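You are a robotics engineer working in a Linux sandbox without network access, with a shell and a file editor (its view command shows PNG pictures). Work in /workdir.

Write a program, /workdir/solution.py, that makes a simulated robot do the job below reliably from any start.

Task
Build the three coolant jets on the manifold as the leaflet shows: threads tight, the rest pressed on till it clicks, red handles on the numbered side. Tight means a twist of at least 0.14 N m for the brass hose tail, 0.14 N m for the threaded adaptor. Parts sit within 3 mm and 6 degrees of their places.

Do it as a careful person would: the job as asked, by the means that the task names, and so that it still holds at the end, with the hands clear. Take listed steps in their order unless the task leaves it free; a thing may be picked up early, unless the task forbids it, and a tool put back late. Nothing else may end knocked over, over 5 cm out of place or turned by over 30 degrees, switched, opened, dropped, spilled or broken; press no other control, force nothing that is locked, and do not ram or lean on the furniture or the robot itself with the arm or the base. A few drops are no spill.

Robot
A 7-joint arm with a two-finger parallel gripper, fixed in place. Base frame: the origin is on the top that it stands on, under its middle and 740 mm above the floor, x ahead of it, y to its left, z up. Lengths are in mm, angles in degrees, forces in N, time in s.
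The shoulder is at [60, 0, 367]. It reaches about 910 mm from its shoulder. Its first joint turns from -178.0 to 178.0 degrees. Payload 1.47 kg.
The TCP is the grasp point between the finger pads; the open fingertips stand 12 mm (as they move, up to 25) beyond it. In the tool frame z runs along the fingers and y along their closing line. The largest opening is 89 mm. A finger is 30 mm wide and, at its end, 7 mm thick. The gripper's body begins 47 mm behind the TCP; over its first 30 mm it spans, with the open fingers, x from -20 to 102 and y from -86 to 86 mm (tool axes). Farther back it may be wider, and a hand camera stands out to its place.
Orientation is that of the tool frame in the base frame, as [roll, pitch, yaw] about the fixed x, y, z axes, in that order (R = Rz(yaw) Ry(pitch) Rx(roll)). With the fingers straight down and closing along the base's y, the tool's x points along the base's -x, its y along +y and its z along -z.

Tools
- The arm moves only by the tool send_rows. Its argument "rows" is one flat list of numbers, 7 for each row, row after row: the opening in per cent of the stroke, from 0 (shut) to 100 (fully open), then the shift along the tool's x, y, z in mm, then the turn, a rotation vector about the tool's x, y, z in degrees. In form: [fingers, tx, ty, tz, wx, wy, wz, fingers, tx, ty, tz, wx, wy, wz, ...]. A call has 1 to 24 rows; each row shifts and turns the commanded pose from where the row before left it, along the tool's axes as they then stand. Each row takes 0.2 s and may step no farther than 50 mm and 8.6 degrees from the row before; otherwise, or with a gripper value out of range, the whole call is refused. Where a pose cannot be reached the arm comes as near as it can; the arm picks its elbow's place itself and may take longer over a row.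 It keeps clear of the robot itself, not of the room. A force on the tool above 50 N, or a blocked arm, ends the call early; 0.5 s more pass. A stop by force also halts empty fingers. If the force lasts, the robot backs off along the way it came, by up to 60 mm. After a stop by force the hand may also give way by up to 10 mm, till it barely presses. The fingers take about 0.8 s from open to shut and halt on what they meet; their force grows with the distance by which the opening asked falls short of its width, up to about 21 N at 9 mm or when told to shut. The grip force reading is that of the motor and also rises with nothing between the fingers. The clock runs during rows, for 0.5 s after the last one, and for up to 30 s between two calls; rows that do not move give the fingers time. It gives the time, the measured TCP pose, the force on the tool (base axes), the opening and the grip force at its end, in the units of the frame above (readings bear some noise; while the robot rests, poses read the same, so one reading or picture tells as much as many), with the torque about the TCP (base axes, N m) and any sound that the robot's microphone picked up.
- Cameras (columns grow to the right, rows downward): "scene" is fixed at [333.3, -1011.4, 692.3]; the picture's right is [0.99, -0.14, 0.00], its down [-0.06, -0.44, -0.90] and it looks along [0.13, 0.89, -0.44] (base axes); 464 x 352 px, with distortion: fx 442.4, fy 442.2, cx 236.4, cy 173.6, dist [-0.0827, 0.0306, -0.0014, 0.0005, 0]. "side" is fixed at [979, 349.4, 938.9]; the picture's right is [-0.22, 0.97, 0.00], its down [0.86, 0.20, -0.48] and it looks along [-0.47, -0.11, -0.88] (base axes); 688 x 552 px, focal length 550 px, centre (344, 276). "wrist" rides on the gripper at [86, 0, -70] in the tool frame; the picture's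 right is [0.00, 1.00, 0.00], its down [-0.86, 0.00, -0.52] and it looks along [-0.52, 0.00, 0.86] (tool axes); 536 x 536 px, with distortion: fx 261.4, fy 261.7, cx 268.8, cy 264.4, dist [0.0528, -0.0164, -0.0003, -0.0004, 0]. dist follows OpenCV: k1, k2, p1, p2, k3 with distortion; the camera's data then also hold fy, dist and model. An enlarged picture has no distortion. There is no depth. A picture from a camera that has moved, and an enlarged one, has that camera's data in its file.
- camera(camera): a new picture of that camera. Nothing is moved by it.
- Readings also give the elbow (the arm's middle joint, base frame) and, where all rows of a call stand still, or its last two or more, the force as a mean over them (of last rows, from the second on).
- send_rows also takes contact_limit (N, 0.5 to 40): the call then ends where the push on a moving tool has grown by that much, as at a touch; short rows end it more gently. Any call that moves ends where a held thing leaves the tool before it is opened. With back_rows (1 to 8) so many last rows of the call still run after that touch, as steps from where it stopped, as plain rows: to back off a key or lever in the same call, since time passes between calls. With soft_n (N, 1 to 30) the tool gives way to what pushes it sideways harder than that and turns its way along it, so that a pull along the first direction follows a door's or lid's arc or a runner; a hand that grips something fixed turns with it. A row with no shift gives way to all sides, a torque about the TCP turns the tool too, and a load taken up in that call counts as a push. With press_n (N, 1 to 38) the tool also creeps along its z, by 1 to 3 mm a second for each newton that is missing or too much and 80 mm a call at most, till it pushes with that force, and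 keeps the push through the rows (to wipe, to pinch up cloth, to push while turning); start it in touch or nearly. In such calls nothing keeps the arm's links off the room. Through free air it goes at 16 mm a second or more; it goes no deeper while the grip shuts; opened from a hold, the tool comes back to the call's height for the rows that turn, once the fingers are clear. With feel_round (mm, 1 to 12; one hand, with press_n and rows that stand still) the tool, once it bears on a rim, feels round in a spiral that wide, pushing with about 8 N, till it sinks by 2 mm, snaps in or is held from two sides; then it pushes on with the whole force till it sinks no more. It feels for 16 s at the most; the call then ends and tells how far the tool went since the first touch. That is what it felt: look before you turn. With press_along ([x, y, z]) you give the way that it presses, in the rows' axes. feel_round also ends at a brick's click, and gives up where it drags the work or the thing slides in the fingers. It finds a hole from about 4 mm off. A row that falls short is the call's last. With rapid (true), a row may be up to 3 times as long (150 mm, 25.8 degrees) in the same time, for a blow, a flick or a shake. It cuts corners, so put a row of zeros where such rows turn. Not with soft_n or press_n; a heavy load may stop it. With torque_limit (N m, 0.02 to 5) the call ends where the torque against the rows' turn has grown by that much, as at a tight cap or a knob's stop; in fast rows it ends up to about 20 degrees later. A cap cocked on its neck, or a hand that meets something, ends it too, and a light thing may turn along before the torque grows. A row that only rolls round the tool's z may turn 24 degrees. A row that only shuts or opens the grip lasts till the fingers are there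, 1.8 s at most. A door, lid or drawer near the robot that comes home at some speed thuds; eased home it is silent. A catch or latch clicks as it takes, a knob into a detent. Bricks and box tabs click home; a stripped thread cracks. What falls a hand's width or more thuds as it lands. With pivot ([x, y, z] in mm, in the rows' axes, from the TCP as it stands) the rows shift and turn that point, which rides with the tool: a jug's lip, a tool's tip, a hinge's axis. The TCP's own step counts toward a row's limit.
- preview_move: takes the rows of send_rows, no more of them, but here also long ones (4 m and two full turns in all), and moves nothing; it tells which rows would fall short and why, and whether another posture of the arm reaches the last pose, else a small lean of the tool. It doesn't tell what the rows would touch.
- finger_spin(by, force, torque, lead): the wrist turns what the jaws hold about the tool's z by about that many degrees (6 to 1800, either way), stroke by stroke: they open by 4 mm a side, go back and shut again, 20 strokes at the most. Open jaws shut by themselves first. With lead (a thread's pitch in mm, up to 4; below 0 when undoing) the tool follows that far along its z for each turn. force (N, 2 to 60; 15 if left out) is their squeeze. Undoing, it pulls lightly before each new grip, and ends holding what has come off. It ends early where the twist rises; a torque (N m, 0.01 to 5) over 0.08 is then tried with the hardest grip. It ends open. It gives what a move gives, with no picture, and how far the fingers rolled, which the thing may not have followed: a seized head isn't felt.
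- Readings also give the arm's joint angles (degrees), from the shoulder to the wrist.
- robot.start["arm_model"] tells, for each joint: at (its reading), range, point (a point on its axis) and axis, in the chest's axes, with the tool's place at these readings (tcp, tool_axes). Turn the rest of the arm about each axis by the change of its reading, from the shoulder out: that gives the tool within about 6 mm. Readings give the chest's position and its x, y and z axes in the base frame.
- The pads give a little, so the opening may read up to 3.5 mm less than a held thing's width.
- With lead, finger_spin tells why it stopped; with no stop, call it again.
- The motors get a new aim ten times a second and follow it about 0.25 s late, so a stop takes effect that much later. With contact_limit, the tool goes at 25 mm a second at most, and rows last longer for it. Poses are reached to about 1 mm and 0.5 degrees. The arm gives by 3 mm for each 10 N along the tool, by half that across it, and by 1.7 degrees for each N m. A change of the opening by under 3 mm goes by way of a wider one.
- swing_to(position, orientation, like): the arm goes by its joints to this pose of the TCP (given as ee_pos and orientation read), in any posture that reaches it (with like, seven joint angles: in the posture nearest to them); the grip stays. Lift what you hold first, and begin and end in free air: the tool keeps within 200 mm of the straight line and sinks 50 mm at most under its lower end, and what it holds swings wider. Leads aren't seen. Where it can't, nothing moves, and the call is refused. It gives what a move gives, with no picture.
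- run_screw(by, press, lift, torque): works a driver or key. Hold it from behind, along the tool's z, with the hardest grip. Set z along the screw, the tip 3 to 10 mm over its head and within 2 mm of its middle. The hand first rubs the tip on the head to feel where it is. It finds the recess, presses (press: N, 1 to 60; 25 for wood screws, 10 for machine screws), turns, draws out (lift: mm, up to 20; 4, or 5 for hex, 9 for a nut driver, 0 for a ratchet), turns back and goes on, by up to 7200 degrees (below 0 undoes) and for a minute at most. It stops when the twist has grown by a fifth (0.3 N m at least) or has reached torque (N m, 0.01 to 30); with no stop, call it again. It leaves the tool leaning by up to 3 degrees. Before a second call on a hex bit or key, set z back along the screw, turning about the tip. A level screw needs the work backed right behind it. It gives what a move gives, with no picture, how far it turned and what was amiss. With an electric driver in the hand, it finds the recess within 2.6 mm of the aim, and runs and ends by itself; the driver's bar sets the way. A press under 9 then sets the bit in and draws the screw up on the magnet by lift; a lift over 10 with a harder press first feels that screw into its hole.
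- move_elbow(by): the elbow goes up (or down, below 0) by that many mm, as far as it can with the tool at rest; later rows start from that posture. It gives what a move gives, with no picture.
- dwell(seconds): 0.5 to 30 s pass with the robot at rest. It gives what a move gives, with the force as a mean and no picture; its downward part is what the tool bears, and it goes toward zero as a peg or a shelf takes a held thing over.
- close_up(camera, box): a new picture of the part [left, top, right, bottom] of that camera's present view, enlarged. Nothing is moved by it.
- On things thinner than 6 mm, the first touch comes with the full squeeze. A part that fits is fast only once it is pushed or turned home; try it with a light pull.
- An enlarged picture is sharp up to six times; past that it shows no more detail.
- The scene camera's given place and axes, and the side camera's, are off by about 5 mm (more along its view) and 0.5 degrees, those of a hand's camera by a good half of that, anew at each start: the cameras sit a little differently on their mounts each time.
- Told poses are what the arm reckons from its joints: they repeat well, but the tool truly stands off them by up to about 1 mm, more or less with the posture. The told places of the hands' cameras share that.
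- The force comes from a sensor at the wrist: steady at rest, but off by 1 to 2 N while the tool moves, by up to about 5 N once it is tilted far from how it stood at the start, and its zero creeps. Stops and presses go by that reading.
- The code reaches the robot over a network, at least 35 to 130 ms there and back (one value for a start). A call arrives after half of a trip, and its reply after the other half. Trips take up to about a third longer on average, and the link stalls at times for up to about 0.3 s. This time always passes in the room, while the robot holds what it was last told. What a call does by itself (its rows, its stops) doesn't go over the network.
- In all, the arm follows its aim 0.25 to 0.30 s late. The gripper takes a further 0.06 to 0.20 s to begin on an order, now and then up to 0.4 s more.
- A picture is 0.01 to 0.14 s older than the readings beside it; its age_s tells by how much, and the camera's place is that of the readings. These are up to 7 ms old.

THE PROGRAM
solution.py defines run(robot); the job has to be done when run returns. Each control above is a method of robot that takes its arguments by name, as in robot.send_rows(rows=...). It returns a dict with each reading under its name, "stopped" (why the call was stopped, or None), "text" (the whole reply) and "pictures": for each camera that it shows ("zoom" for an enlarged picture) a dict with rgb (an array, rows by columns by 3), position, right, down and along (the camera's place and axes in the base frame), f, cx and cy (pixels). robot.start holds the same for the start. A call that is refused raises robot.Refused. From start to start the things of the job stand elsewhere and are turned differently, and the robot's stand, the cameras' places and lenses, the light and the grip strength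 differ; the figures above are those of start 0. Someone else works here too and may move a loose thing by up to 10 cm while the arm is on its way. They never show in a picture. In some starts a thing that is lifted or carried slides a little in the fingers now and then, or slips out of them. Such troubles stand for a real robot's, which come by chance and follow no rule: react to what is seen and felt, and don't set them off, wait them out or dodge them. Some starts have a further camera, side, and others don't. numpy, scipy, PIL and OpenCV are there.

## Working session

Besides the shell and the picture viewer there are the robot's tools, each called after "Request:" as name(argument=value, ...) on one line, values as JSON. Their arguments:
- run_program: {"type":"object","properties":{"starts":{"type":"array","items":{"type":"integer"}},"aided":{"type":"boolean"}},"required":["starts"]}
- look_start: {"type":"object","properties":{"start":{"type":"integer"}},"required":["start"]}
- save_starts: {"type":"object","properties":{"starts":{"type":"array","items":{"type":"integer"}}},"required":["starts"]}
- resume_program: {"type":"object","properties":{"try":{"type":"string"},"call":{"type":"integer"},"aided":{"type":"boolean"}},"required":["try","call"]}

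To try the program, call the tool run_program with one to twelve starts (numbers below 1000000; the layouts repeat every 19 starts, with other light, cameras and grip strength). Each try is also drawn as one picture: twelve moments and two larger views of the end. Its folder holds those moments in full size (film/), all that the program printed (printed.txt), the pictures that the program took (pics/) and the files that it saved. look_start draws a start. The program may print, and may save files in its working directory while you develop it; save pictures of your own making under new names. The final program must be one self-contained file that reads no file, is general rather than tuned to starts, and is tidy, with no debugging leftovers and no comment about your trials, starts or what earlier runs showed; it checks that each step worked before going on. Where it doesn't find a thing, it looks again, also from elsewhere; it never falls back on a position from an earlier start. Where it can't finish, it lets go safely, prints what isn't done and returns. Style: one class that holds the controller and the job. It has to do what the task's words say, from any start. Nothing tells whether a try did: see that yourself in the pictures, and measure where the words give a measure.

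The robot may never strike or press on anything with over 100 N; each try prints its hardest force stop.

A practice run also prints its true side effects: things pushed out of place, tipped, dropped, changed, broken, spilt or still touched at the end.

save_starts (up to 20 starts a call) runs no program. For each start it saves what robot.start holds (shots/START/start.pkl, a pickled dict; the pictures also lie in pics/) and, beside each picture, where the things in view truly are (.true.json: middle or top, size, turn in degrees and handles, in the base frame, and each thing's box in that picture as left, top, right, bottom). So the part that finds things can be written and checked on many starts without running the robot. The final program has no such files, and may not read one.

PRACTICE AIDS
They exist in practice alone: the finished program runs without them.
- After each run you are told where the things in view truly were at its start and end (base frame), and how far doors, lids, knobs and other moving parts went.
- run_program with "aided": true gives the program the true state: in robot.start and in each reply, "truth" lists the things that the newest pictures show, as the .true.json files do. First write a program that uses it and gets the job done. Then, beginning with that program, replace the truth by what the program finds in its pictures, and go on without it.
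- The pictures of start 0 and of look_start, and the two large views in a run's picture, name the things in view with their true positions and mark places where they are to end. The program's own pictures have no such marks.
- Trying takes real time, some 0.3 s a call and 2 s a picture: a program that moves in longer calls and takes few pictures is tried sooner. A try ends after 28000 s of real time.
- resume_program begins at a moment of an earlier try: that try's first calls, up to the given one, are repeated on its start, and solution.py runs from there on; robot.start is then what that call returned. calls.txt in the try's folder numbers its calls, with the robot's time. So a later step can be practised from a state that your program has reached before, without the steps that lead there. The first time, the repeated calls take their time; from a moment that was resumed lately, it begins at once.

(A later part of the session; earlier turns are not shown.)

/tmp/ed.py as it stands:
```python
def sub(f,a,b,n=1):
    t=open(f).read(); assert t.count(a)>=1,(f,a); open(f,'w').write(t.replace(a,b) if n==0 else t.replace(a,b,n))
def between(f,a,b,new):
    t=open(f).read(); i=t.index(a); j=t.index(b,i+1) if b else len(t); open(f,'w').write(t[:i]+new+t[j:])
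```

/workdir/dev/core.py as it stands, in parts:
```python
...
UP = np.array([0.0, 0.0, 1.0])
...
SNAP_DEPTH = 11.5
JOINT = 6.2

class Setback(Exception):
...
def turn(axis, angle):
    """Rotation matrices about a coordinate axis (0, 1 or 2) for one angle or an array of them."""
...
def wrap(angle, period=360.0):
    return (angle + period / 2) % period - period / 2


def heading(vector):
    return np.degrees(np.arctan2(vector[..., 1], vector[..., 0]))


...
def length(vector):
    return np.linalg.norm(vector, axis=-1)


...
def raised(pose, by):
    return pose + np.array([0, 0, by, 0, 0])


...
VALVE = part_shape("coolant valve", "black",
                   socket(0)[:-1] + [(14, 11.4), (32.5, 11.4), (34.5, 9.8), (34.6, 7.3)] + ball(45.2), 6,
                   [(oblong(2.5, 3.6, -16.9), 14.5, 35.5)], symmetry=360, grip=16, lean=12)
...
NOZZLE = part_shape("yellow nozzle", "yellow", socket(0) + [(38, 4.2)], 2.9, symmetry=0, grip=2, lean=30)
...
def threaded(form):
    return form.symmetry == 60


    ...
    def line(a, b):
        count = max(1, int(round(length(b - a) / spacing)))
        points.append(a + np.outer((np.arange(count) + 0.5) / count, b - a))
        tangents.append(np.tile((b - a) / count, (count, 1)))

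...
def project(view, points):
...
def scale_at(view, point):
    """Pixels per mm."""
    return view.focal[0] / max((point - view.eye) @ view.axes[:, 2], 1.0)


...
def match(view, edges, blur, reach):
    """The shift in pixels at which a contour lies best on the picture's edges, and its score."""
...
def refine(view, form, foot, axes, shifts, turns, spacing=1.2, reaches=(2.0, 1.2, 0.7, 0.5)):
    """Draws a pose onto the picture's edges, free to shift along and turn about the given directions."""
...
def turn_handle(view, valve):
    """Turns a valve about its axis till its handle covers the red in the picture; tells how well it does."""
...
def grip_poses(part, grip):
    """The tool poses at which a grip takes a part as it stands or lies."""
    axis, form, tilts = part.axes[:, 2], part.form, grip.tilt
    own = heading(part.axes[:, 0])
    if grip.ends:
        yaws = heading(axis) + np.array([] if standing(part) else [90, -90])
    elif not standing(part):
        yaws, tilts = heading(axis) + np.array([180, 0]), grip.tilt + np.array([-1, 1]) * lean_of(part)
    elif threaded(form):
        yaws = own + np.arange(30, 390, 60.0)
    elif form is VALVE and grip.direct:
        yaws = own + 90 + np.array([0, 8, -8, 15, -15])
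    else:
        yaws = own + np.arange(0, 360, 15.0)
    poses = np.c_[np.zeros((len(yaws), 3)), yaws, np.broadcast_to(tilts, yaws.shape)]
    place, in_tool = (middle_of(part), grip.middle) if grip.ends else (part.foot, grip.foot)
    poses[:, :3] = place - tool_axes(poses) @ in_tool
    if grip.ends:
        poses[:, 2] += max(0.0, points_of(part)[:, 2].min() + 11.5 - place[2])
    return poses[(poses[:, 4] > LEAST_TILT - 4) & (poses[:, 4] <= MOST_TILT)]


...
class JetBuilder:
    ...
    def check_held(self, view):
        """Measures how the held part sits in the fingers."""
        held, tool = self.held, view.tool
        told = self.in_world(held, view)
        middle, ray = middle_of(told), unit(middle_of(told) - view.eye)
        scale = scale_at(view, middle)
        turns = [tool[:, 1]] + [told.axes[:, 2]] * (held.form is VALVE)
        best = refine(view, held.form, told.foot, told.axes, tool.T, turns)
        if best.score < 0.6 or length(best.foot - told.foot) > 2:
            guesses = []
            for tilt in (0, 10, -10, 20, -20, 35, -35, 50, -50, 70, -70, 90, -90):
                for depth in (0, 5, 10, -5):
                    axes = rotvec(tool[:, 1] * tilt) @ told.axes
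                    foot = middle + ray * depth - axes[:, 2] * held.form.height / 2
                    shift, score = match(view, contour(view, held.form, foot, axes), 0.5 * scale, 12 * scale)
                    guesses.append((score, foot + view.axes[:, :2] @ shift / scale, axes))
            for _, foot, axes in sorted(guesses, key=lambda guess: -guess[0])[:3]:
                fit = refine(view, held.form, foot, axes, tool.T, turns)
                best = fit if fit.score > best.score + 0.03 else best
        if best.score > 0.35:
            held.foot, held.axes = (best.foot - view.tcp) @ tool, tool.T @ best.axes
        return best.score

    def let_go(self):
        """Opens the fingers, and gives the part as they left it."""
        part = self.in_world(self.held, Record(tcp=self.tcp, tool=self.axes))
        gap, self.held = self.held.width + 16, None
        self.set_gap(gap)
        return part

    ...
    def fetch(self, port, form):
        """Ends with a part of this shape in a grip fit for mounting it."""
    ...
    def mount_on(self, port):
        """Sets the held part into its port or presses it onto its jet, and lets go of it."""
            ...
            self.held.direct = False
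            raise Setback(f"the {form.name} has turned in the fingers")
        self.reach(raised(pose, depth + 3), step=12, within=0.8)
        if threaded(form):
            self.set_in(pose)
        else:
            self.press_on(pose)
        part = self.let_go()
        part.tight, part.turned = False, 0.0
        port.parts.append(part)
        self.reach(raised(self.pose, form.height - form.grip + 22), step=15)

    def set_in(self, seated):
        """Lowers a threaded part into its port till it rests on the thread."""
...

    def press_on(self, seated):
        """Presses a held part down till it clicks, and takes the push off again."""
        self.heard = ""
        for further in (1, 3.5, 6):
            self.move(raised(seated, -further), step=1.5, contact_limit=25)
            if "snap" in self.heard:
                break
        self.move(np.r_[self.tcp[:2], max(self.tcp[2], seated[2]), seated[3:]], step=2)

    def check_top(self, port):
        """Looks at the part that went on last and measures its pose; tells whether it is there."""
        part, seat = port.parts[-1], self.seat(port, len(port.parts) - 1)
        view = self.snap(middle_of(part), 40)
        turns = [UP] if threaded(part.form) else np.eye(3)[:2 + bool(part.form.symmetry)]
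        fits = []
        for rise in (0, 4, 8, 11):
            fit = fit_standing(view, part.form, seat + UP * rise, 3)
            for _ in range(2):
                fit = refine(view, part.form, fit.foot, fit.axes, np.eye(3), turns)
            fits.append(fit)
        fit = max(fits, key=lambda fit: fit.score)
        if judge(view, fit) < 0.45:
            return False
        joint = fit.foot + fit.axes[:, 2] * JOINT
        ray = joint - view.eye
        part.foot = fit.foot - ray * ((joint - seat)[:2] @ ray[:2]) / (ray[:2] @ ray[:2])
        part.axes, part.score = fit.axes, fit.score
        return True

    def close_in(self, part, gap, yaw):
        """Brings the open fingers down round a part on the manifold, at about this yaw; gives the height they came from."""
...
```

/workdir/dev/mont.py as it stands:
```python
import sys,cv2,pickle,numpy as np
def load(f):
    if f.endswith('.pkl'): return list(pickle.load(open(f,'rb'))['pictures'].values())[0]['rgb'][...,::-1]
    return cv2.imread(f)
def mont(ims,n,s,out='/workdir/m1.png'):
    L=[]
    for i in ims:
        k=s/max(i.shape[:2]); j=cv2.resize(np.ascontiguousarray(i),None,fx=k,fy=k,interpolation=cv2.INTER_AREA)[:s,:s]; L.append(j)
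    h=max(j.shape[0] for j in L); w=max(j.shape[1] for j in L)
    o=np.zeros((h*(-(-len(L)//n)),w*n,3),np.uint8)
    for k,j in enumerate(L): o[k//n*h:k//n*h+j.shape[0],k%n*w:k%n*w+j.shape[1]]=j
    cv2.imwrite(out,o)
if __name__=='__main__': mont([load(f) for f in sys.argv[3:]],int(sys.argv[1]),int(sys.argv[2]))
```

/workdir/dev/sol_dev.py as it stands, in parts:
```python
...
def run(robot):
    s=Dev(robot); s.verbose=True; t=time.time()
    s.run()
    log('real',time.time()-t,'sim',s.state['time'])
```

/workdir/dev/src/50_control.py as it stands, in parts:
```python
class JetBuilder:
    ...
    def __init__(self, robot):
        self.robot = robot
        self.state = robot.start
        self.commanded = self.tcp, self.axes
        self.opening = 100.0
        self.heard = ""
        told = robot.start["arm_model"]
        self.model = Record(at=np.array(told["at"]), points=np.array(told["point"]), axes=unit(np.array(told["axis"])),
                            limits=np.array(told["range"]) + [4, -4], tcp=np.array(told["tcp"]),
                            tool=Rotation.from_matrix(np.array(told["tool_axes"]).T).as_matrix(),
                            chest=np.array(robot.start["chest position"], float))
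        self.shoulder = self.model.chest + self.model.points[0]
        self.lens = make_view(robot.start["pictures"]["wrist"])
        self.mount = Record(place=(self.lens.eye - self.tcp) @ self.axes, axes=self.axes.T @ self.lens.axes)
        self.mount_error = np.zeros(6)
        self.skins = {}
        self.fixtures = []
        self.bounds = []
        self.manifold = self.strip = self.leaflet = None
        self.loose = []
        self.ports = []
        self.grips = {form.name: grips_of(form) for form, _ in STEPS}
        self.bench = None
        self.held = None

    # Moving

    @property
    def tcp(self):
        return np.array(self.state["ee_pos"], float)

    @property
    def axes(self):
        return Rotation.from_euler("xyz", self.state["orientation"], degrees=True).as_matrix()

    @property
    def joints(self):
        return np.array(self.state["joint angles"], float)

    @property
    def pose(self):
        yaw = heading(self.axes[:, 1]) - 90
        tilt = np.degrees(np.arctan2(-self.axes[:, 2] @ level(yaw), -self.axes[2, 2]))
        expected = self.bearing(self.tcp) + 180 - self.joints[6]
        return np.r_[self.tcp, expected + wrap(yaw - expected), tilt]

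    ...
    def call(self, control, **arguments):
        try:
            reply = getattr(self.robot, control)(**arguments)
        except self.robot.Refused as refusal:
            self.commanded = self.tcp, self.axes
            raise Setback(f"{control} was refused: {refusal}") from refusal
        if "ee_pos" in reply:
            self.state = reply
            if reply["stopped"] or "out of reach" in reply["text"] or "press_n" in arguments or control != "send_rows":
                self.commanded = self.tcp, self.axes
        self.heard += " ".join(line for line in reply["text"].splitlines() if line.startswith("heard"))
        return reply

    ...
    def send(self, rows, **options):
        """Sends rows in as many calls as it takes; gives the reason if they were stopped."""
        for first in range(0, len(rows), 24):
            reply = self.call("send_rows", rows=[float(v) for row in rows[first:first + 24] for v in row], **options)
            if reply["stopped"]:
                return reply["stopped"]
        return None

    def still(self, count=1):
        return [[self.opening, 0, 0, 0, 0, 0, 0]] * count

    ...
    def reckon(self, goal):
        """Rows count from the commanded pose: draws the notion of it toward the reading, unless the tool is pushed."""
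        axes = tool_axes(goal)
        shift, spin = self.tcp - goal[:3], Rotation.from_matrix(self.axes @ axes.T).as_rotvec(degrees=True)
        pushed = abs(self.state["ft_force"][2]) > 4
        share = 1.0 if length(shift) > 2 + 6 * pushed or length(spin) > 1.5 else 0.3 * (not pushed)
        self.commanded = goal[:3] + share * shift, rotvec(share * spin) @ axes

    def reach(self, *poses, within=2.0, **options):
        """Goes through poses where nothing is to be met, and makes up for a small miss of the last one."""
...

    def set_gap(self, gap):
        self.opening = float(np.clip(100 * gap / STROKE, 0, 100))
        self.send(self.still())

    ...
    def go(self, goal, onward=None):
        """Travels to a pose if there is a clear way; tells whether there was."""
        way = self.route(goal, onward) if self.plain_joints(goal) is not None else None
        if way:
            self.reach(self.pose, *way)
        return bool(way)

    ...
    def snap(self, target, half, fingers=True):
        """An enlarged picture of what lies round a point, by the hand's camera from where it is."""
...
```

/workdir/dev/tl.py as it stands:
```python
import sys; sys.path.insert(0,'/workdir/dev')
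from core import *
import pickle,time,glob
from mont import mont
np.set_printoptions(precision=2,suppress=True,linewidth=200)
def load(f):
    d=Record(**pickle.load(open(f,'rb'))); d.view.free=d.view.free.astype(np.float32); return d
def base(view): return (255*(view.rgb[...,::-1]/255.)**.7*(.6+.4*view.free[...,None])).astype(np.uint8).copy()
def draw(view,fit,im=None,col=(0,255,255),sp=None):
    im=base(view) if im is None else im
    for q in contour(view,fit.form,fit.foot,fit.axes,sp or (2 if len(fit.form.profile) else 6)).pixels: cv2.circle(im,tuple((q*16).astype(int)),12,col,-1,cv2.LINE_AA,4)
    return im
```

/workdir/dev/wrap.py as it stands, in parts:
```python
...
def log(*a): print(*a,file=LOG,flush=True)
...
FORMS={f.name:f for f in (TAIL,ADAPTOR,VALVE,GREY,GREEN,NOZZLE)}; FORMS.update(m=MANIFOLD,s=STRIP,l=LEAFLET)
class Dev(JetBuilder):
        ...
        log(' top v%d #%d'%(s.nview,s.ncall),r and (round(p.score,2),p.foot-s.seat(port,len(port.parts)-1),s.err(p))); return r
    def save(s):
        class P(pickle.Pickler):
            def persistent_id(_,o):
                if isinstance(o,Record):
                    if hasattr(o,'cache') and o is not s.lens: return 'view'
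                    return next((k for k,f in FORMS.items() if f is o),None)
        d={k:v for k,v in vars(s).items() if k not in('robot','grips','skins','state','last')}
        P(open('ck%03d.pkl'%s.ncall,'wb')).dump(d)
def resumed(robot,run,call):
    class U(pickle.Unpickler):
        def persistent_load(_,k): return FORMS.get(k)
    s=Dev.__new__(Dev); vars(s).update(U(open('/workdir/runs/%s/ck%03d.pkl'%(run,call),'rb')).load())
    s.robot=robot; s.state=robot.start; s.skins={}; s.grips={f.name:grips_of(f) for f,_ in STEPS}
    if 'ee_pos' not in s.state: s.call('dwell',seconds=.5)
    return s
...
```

```bash
cd /workdir/dev; cat t_v.py; cat t_b.py | head -30; cat t_outline.py | head -30; grep -B4 "held v40" ../runs/016_start51/log.txt | cut -c1-200;  grep -B4 "held v44" ../runs/020_start60/log.txt | cut -c1-200
```

```text
# show views with known loose (cyan), truth centres (red) : t_v.py run n n n
from t_b import *
run=sys.argv[1]; ims=[]
for n in map(int,sys.argv[2:]):
    d=load('/workdir/runs/%s/v%03d.pkl'%(run,n)); v=d.view; im=base(v)
    for p in d.loose:
        p.form=FORMS[p.form]
        if (p.foot-v.eye)@v.axes[:,2]>30 and in_sight(v,project(v,middle_of(p))[None])[0]: draw(v,p,im,(255,255,0),4)
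    for t in d.truth or []:
        if t['name'] in FORMS: cv2.circle(im,tuple(project(v,np.array(t['centre'],float)).astype(int).tolist()),3,(0,0,255),-1)
    cv2.putText(im,'v%d #%d'%(n,d.call),(5,20),0,.7,(0,255,0),2); ims.append(im)
    y=heading(v.tool[:,1])-90; print(n,'tcp',v.tcp,'yaw %.0f tilt %.0f'%(y,np.degrees(np.arctan2(-v.tool[:,2]@level(y),-v.tool[2,2]))),'target',d.target,'gap',d.gap)
mont(ims,min(len(ims),4 if len(ims)>6 else 3),400 if len(ims)>6 else 480)
from tl import *
FORMS={f.name:f for f in (TAIL,ADAPTOR,VALVE,GREY,GREEN,NOZZLE)}
def true_things(truth):
    out=[]
    for t in truth:
        f=FORMS.get(t['name'])
        if f is None: continue
        ax=turn(2,t['yaw']); c=np.array(t['centre'],float)
        if t['tilt']>20: out.append(Record(form=f,foot=c,axes=None,c=c)); continue
        foot=np.r_[c[:2],t['foot_top_z'][0]]
        if f is VALVE: foot=foot+ax[:,1]*3.5
        out.append(Record(form=f,foot=foot,axes=ax,c=foot+UP*f.height/2))
    return out
if __name__=='__main__':
    S={}; B=[]
    for f in sorted(glob.glob('/workdir/runs/011_*/v00[1-9].pkl')):
        d=load(f); v=d.view
        if f[-5] in '1234': continue
        sp,b=busy_spots(v,scale_at(v,d.target),1-v.free)
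        for t in true_things(d.truth):
            if t.axes is None: continue
            p=project(v,t.c)
            if p.min()<25 or p.max()>510: continue
            sh=shades(v,t)
            if sh: S.setdefault(t.form.name,[]).append(sh)
            k=length(sp-p).argmin(); B.append((b[k],length(sp[k]-p)/scale_at(v,t.c),len(sp),t.form.name,f[-20:]))
    for k,a in S.items(): print(k,len(a),np.percentile(a,[0,5,50,95,100],axis=0).T.round(2).tolist())
    B.sort(); print(*[(round(float(a),3),round(float(b),1),*c) for a,b,*c in B[:6]],sep='\n'); print(np.percentile([b[1] for b in B],[50,90,99,100]),np.percentile([b[2] for b in B],[50,90,100]))
import sys; sys.path.insert(0,'/workdir/dev')
exec(''.join(open(f'/workdir/dev/src/{n}').read() for n in ['10_head.py','20_shapes.py','30_vision.py']))
import pickle,time
from mont import mont
def draw(view,fit,im=None,col=(0,255,255)):
    im=(255*(view.rgb[...,::-1]/255.)**.7).astype(np.uint8).copy() if im is None else im
    for q in contour(view,fit.form,fit.foot,fit.axes,1.2 if len(fit.form.profile) else 4).pixels: cv2.circle(im,tuple((q*16).astype(int)),16,col,-1,cv2.LINE_AA,4)
    return im
if __name__=='__main__':
    out=[]
    for f,form,T,yaw in [('005_start0/adaptor',ADAPTOR,[722,423],-60),('005_start0/nozzle',NOZZLE,[671,292],0),('005_start0/green',GREEN,[585,448],0),('005_start0/valve',VALVE,[356,41],20),('005_start0/tail',TAIL,[272,298],-43),('006_start0/grey',GREY,[248,228],0)]:
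        v=make_view(pickle.load(open(f'/workdir/runs/{f}.pkl','rb'))['pictures']['zoom']); t=time.time()
        s=seek(v,form,[(np.array([*T,0.]),turn(2,yaw))],10)[0]
        r=refine(v,form,s.foot,s.axes,np.eye(3),[UP] if form.symmetry else [],reaches=(2,1.5,1,.7,.5,.5))
        print(form.name,round(s.score,2),round(r.score,2),r.foot.round(1),heading(r.axes[:,0]).round(1),time.time()-t)
        c=project(v,r.foot+UP*form.height/2).astype(int); out.append(draw(v,r)[max(0,c[1]-220):c[1]+220,c[0]-150:c[0]+150][::-1,::-1])
    mont(out,6,400)
>>> Trying again, as the coolant valve slipped out of the fingers.
    swing_to [-29.  20. -44.  97.  15.  69.  25.] -> [-69. -21.   0. 140.   0.  50.  -0.] [39.9, 52.2, 659.0] t 666.6
search v39..38 loose 10 lacking []
 pick v39 #233 [ 300.8 -587.5    0. ] 0.85 err [ 1.  -0.4  0.2] yaw -150/-156.0 tilt 0.0/0 | pose [119.8   0. ] gt 0 direct gap 22.8 foot [ 0.3 -0.  39.8]
 held v40 0.79 moved [ 0.5 -0.2 -0.5] J [-54, -8, -7, 166, -2, 22, 120] err [-0.6  0.4  0.1] yaw 91/84.0 tilt 0.1/0
>>> Trying again, as the coolant valve slipped out of the fingers.
    swing_to [ -27.   -3.  -50.  161.  153.   25. -169.] -> [-28. -21.   0. 139.   0.  53.  -0.] [10.0, 26.9, 659.0] t 737.7
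search v43..42 loose 12 lacking []
 pick v43 #318 [ 403.4 -384.7    0. ] 0.8 err [0.5 0.9 0.2] yaw -14/-14.0 tilt 0.0/0 | pose [75.6  0. ] gt 0 direct gap 22.7 foot [-0.8  0.1 41.1]
 held v44 0.63 moved [ 0.3 -0.2 -0.9] J [-50, 11, 19, 143, -8, 27, 67] err [-0.8  0.9  0.7] yaw -3/8.0 tilt 0.5/0
```

```bash
cd /workdir/dev; cat tl.py | head -30; cat > t_w.py <<'E'
from t_b import *
CASES=[('016_start51',40),('020_start60',44),('016_start51',39),('020_start60',43),('021_start65',37),('016_start49',33)]
ims=[]
for run,n in CASES:
    d=load('/workdir/runs/%s/v%03d.pkl'%(run,n)); v=d.view
    c=v.tcp+v.tool@np.array([0,0,15.]) if d.held else d.target
    im=base(v); p=project(v,c).astype(int); h=int(45*scale_at(v,c)); 
    ims.append(cv2.resize(im[max(0,p[1]-h):p[1]+h,max(0,p[0]-h):p[0]+h],(480,480)))
mont(ims,3,480)
E
python3 t_w.py
```

```text
import sys; sys.path.insert(0,'/workdir/dev')
from core import *
import pickle,time,glob
from mont import mont
np.set_printoptions(precision=2,suppress=True,linewidth=200)
def load(f):
    d=Record(**pickle.load(open(f,'rb'))); d.view.free=d.view.free.astype(np.float32); return d
def base(view): return (255*(view.rgb[...,::-1]/255.)**.7*(.6+.4*view.free[...,None])).astype(np.uint8).copy()
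def draw(view,fit,im=None,col=(0,255,255),sp=None):
    im=base(view) if im is None else im
    for q in contour(view,fit.form,fit.foot,fit.axes,sp or (2 if len(fit.form.profile) else 6)).pixels: cv2.circle(im,tuple((q*16).astype(int)),12,col,-1,cv2.LINE_AA,4)
    return im
```

View /workdir/m1.png

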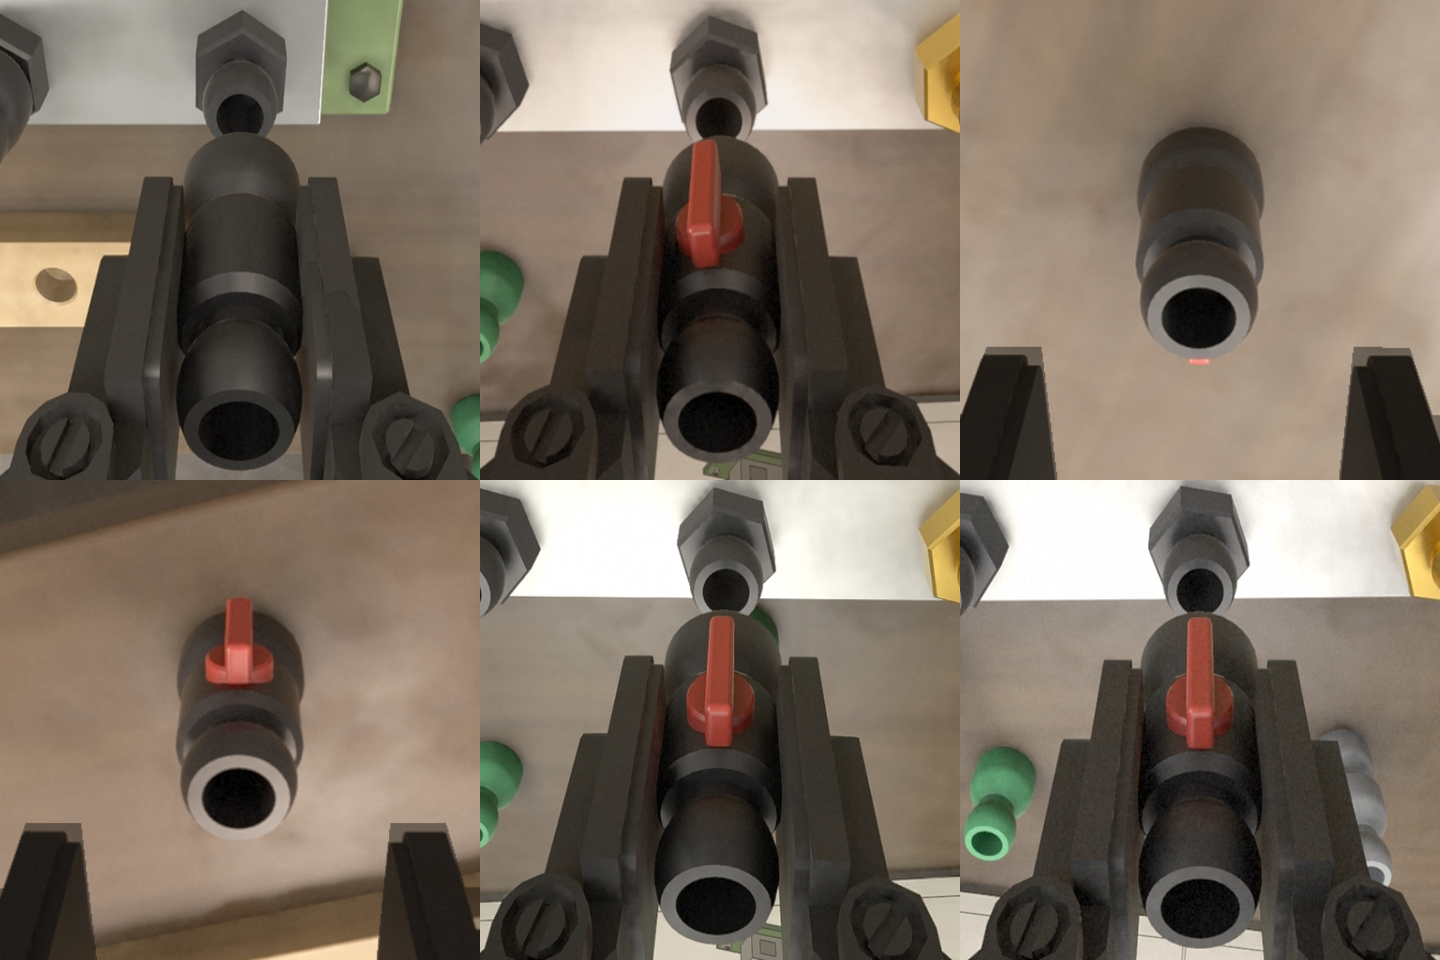

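```bash
cd /workdir/dev; cat > t_w.py <<'E'
from t_b import *
import re
for run in ['016_start38','016_start49','016_start50','016_start51','020_start60','021_start65']:
  on=False
  for l in open(f'/workdir/runs/{run}/log.txt'):
    if l.startswith('== '): on='valve' in l
    m=re.match(r' held v(\d+)',l)
    if not(on and m): continue
    d=load('/workdir/runs/%s/v%03d.pkl'%(run,int(m[1]))); v=d.view
    if d.held.form!='coolant valve': continue
    foot=v.tcp+v.tool@d.held.foot; axes=v.tool@d.held.axes
    t=min((t for t in d.truth if t['name']=='coolant valve'),key=lambda t:length(t['centre']-foot))
    out=[]
    for by in (0,14,-14,28):
        a=axes@turn(2,by); f=refine(v,VALVE,foot,a,v.tool.T,[v.tool[:,1],a[:,2]]); e0=wrap(heading(f.axes[:,0])-t['yaw'])
        o=turn_handle(v,f); e1=wrap(heading(f.axes[:,0])-t['yaw'])
        g=refine(v,VALVE,f.foot,f.axes,v.tool.T,[v.tool[:,1],a[:,2]])
        out.append('%5.1f(%.2f) %5.1f(%.2f) %5.1f(%.2f)'%(e0,f.score,e1,o,wrap(heading(g.axes[:,0])-t['yaw']),g.score))
    print(run[-2:],m[1],' | '.join(out))
E
python3 t_w.py
```

```text
49 33  -0.9(0.70)  -0.9(0.62)  -0.8(0.70) |  14.4(0.63)  -1.6(0.61)  -0.8(0.70) | -18.9(0.65)  -2.9(0.58)  -0.9(0.70) |  21.8(0.64)  -2.2(0.60)  -0.8(0.70)
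49 36  -0.5(0.72)  -0.5(0.62)  -0.5(0.72) |  15.1(0.66)  -0.9(0.62)  -0.5(0.72) | -19.4(0.70)   4.6(0.56)  -0.1(0.71) |  21.3(0.68)  -2.7(0.57)  -0.5(0.72)
49 39  -0.4(0.60)  -0.4(0.32)  -0.5(0.59) |  16.3(0.53)   0.3(0.32)  -0.5(0.60) |  -0.1(0.60)  -0.1(0.32)  -0.1(0.60) |  30.7(0.52)  -1.3(0.32)  -0.5(0.60)
49 41  -0.9(0.72)  -0.9(0.63)  -0.9(0.72) |  14.6(0.64)  -1.4(0.62)  -0.8(0.72) | -18.6(0.67)  -2.6(0.58)  -0.9(0.72) |  22.7(0.64)  -1.3(0.62)  -0.9(0.72)
50 39   1.5(0.68)   1.5(0.75)   1.4(0.68) |  13.5(0.61)   5.5(0.66)   1.5(0.68) | -15.6(0.48)   0.4(0.72)   1.4(0.68) |  30.0(0.56)  -2.0(0.67)   1.4(0.68)
50 41  -0.8(0.75)  -0.8(0.62)  -0.2(0.75) |  15.5(0.68)  -0.5(0.62)  -0.2(0.75) | -18.9(0.71)  -2.9(0.57)  -0.7(0.75) |  21.5(0.70)  -2.5(0.59)  -0.8(0.76)
50 54  -3.7(0.65)  -3.7(0.43)  -3.6(0.64) |   9.1(0.59)  -6.9(0.33)  -3.9(0.65) | -15.2(0.66)  -7.2(0.31)  -3.8(0.65) |  21.4(0.52)  -2.6(0.41)  -3.9(0.66)
50 56  -0.0(0.73)  -0.0(0.62)  -0.2(0.74) |  19.4(0.70)   3.4(0.60)  -0.2(0.74) | -17.1(0.67)  -1.1(0.62)  -0.1(0.74) |  27.7(0.62)   3.7(0.58)  -0.2(0.74)
50 60   1.0(0.72)   1.0(0.63)   1.0(0.72) |  16.0(0.64)  -0.0(0.63)   1.0(0.72) | -18.7(0.70)  -2.7(0.56)   1.0(0.72) |  27.3(0.61)   3.3(0.61)   1.0(0.72)
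51 30   0.7(0.76)   0.7(0.63)   0.7(0.76) |  18.7(0.73)   2.7(0.65)  -0.0(0.75) | -17.1(0.71)  -1.1(0.59)   0.4(0.76) |  31.9(0.67)  -0.1(0.62)   0.4(0.76)
51 33  -0.3(0.76)  -0.3(0.63)  -0.2(0.76) |  17.4(0.70)   1.4(0.65)  -0.8(0.76) | -18.0(0.73)  -2.0(0.59)  -0.3(0.76) |  27.8(0.64)   3.8(0.60)  -0.1(0.75)
51 36   1.0(0.81)   1.0(0.41)   1.0(0.81) |  14.4(0.77)  -1.6(0.41)  -2.4(0.80) | -13.0(0.77)   3.0(0.36)   1.0(0.81) |  27.8(0.77)   3.8(0.36)   1.0(0.81)
51 40   6.7(0.79)   6.7(0.00)   6.9(0.79) |  20.3(0.79)  20.3(0.00)  19.6(0.79) |  -8.4(0.80)  -8.4(0.00)  -8.9(0.80) |  33.4(0.78)  33.4(0.00)  33.4(0.78)
60 44 -10.9(0.63)  -2.9(0.58)  -1.3(0.69) |   1.9(0.70)   1.9(0.64)   1.7(0.70) | -19.5(0.66)   4.5(0.58)   1.9(0.70) |  22.2(0.61)  -1.8(0.62)  -1.3(0.69)
60 48  -0.9(0.73)  -0.9(0.63)  -0.9(0.73) |  15.7(0.64)  -0.3(0.63)  -0.9(0.73) | -18.7(0.68)  -2.7(0.57)  -0.9(0.73) |  21.5(0.67)  -2.5(0.59)  -0.9(0.73)
65 37  -0.5(0.74)  -0.5(0.62)  -0.5(0.74) |  17.3(0.69)   1.3(0.63)  -0.5(0.74) | -17.6(0.68)  -1.6(0.61)  -0.6(0.74) |  29.7(0.62)  -2.3(0.59)  -0.5(0.74)
65 40   0.7(0.77)   0.7(0.62)   0.7(0.77) |  18.4(0.72)   2.4(0.63)   0.7(0.77) | -18.0(0.73)  -2.0(0.57)   0.6(0.77) |  30.5(0.66)  -1.5(0.60)   0.7(0.77)
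65 45  -0.3(0.76)  -0.3(0.62)  -0.3(0.76) |  18.9(0.71)   2.9(0.63)  -0.2(0.76) | -18.4(0.72)   5.6(0.56)   2.5(0.76) |  30.2(0.65)  -1.8(0.58)  -0.2(0.76)
```

```bash
cd /workdir/dev; python3 - <<'E'
import sys; sys.path.insert(0,'/tmp')
from ed import *
J='src/70_job.py'; C='src/50_control.py'; H='src/10_head.py'
sub(J,'''        if best.score > 0.35:
            held.foot''','''        if held.form is VALVE:
            turn_handle(view, best)
            best = refine(view, VALVE, best.foot, best.axes, tool.T, [tool[:, 1], best.axes[:, 2]])
        if best.score > 0.35:
            held.foot''')
sub(C,'''    @property
    def joints(self):''','''    @property
    def force(self):
        return np.array(self.state["ft_force"], float)

    @property
    def joints(self):''')
sub(C,'''    def set_gap(self, gap):''','''    def nudge(self, shift):
        """Shifts the commanded pose a little, whatever the tool bears on."""
        place, axes = self.commanded
        self.commanded = place + shift, axes
        self.send([[self.opening, *(shift @ axes), 0, 0, 0]] + self.still())

    def ease(self):
        """Takes the push or the pull off the tool."""
        self.nudge(self.tcp - self.commanded[0])

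    def set_gap(self, gap):''')
sub(C,'abs(self.state["ft_force"][2]) > 4','abs(self.force[2]) > 4')
between(J,'    def press_on(self, seated):','    def check_top','''    def push(self, home, slack):
        """Pushes down toward a place till a part clicks; tells whether one did.

        A jet comes apart when it is bent, so the hand gives way to what it feels from the side.
        """
        clicks = self.clicks
        for _ in range(40):
            felt = self.force - slack
            if self.clicks > clicks or felt[2] > HARDEST_PUSH or self.tcp[2] < home[2] - 6:
                break
            sideways = 0.5 * felt + 0.4 * (home - self.tcp)
            down = (2.0 if felt[2] < 1.2 else 1.3) * np.clip(1.6 - 0.5 * length(felt[:2]), 0, 1)
            self.nudge(np.r_[sideways[:2], -down])
        self.ease()
        return self.clicks > clicks

    def holds(self, slack):
        """Tells whether what the fingers hold stands a light pull."""
        start = self.tcp[2]
        for _ in range(7):
            self.nudge(UP)
            fast = (slack - self.force)[2] > LIGHT_PULL
            if fast or self.tcp[2] > start + 3:
                break
        self.ease()
        return fast

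    def press_on(self, home, slack):
        """Presses on the part in the fingers, with any that hang from it; tells whether the jet then holds."""
        for last in (False, False, True):
            clicked = self.push(home, slack)
            if self.holds(slack):
                return clicked
            if last or not clicked:
                return False
            self.nudge(UP * SNAP_DEPTH)

''')
sub(J,'''        if threaded(form):
            self.set_in(pose)
        else:
            self.press_on(pose)
        part = self.let_go()
        part.tight, part.turned = False, 0.0
''','''        if threaded(form):
            self.set_in(pose)
        fast = not threaded(form) and self.press_on(pose[:3], self.force)
        part = self.let_go()
        part.fast, part.turned = fast, 0.0
''')
sub(J,'part.tight','part.fast',0)
sub(C,'''        self.heard = ""
''','''        self.clicks = self.pops = 0
''')
sub(C,'''        self.heard += " ".join(line for line in reply["text"].splitlines() if line.startswith("heard"))
''','''        heard = " ".join(line for line in reply["text"].splitlines() if line.startswith("heard"))
        self.clicks += heard.count("snap")
        self.pops += heard.count("pop")
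''')
sub(H,'JOINT = 6.2','HARDEST_PUSH = 21.0\nLIGHT_PULL = 2.5\nJOINT = 6.2')
sub('wrap.py',"    def save(s):","""    def nudge(s,shift):
        super().nudge(shift)
        if s.verbose: log('      n',shift,s.tcp,s.force,(np.array(s.state['ft_torque'])*100).round())
        s.peak=np.maximum(s.peak,[length(s.force[:2]-s.slack[:2]),s.force[2]-s.slack[2]]); s.steps+=1
    peak=np.zeros(2); slack=np.zeros(3); steps=0
    def push(s,home,slack):
        s.peak=np.zeros(2); s.slack=slack; s.steps=0; r=super().push(home,slack); log('  push',r,s.steps,'peak',s.peak,'at',s.tcp-home); return r
    def holds(s,slack):
        s.slack=slack; s.steps=0; r=super().holds(slack); log('  holds',r,s.steps); return r
    def save(s):""")
sub('wrap.py',"s.robot=robot; s.state=robot.start;","s.clicks=s.pops=0; s.robot=robot; s.state=robot.start;")
sub('sol_dev.py',"s.verbose=True; ","")
E
sh build.sh; cat > ../solution.py <<'E'
import sys
sys.path.insert(0,'/workdir/dev')
from wrap import *
import core
def jets(s):
    s.snap(s.tcp-UP*80,90); m=s.manifold; out=[]
    for k in (1,2,3):
        T=sorted([t for t in s.truth if t['name'] in FORMS and length(np.array(t['centre'][:2])-s.ports[k].place[:2])<9 and t['centre'][2]>60],key=lambda t:t['centre'][2])
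        out.append(' '.join('%d-%d/%d'%(*t['foot_top_z'],t['tilt']) for t in T))
    log('JETS',' | '.join(out))
def run(robot):
    s=resumed(robot,'021_start65',592); s.verbose=True
    part=s.ports[2].parts[-1]; log('== jet 2')
    s.go(np.r_[part.foot[:2],225,135,0]); h=s.close_in(part,42,135); home=s.tcp-UP; slack=s.force; s.set_gap(0)
    if not s.holds(slack):
        s.nudge(UP*SNAP_DEPTH); log('RESULT',s.press_on(home,slack))
    s.set_gap(42); s.reach(raised(s.pose,60)); jets(s)
    pp=core.placing_pose
    for n in (3,1):
        s.fetch(s.ports[n],NOZZLE); log('== nozzle on jet',n)
        if n==1:
            ch=s.check_held
            def wrong(view):
                r=ch(view); s.held.axes=turn(1,5)@s.held.axes; return r
            s.check_held=wrong
        s.mount_on(s.ports[n]); log('RESULT',s.ports[n].parts[-1].fast); jets(s); s.check_top(s.ports[n])
E
```

```text
(no output)
```

Request:
resume_program(try="021_start65", call=592, aided=true)

```text
start 65: the program ran to its end; ended at 1471 s after 168 calls; force stops 0; side effects: none; picture: runs/024_start65/film.png
truly, at the start (base frame, mm): brass hose tail middle [605.0, 307.0, 12.0], turned 133.0 degrees; threaded adaptor middle [692.0, 223.0, 18.0], turned 27.0 degrees; threaded adaptor middle [645.0, 335.0, 18.0], turned -32.0 degrees; threaded adaptor middle [621.0, 217.0, 18.0], turned 165.0 degrees; coolant valve middle [583.0, 54.0, 25.0], turned 37.0 degrees; coolant valve middle [518.0, 7.0, 25.0], turned -106.0 degrees; coolant valve middle [280.0, 85.0, 25.0], turned 42.0 degrees; long grey hose piece middle [373.0, -70.0, 26.0], turned -136.0 degrees; long grey hose piece middle [381.0, -128.0, 26.0], turned -138.0 degrees; long grey hose piece middle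 [373.0, 3.0, 26.0], turned -66.0 degrees; short green hose piece middle [386.0, 184.0, 16.0], turned -128.0 degrees; short green hose piece middle [696.0, 401.0, 16.0], turned 69.0 degrees; short green hose piece middle [422.0, 308.0, 16.0], turned -76.0 degrees; yellow nozzle middle [484.0, 375.0, 19.0], turned -92.0 degrees; yellow nozzle middle [744.0, 299.0, 19.0], turned -138.0 degrees; yellow nozzle middle [806.0, 278.0, 19.0], turned 147.0 degrees
truly, at the end (base frame, mm): brass hose tail middle [382.0, 99.0, 49.0], turned 2.0 degrees; threaded adaptor middle [481.0, 198.0, 44.0], turned 120.0 degrees; threaded adaptor middle [530.0, 248.0, 44.0], turned -1.0 degrees; threaded adaptor middle [431.0, 149.0, 44.0], turned -179.0 degrees; coolant valve middle [484.0, 195.0, 78.0], turned 42.0 degrees; coolant valve middle [434.0, 146.0, 76.0], turned 45.0 degrees; coolant valve middle [533.0, 245.0, 78.0], turned 46.0 degrees; long grey hose piece middle [431.0, 149.0, 116.0], turned 172.0 degrees; long grey hose piece middle [530.0, 248.0, 118.0], turned -144.0 degrees; long grey hose piece middle [481.0, 198.0, 118.0], turned 174.0 degrees; short green hose piece middle [481.0, 198.0, 148.0], turned 28.0 degrees; short green hose piece middle [530.0, 248.0, 148.0], turned 0.0 degrees; short green hose piece middle [431.0, 149.0, 147.0], turned -166.0 degrees; yellow nozzle middle [484.0, 375.0, 19.0], turned -92.0 degrees; yellow nozzle middle [530.0, 248.0, 171.0], turned 171.0 degrees; yellow nozzle middle [432.0, 148.0, 172.0], turned 94.0 degrees
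```

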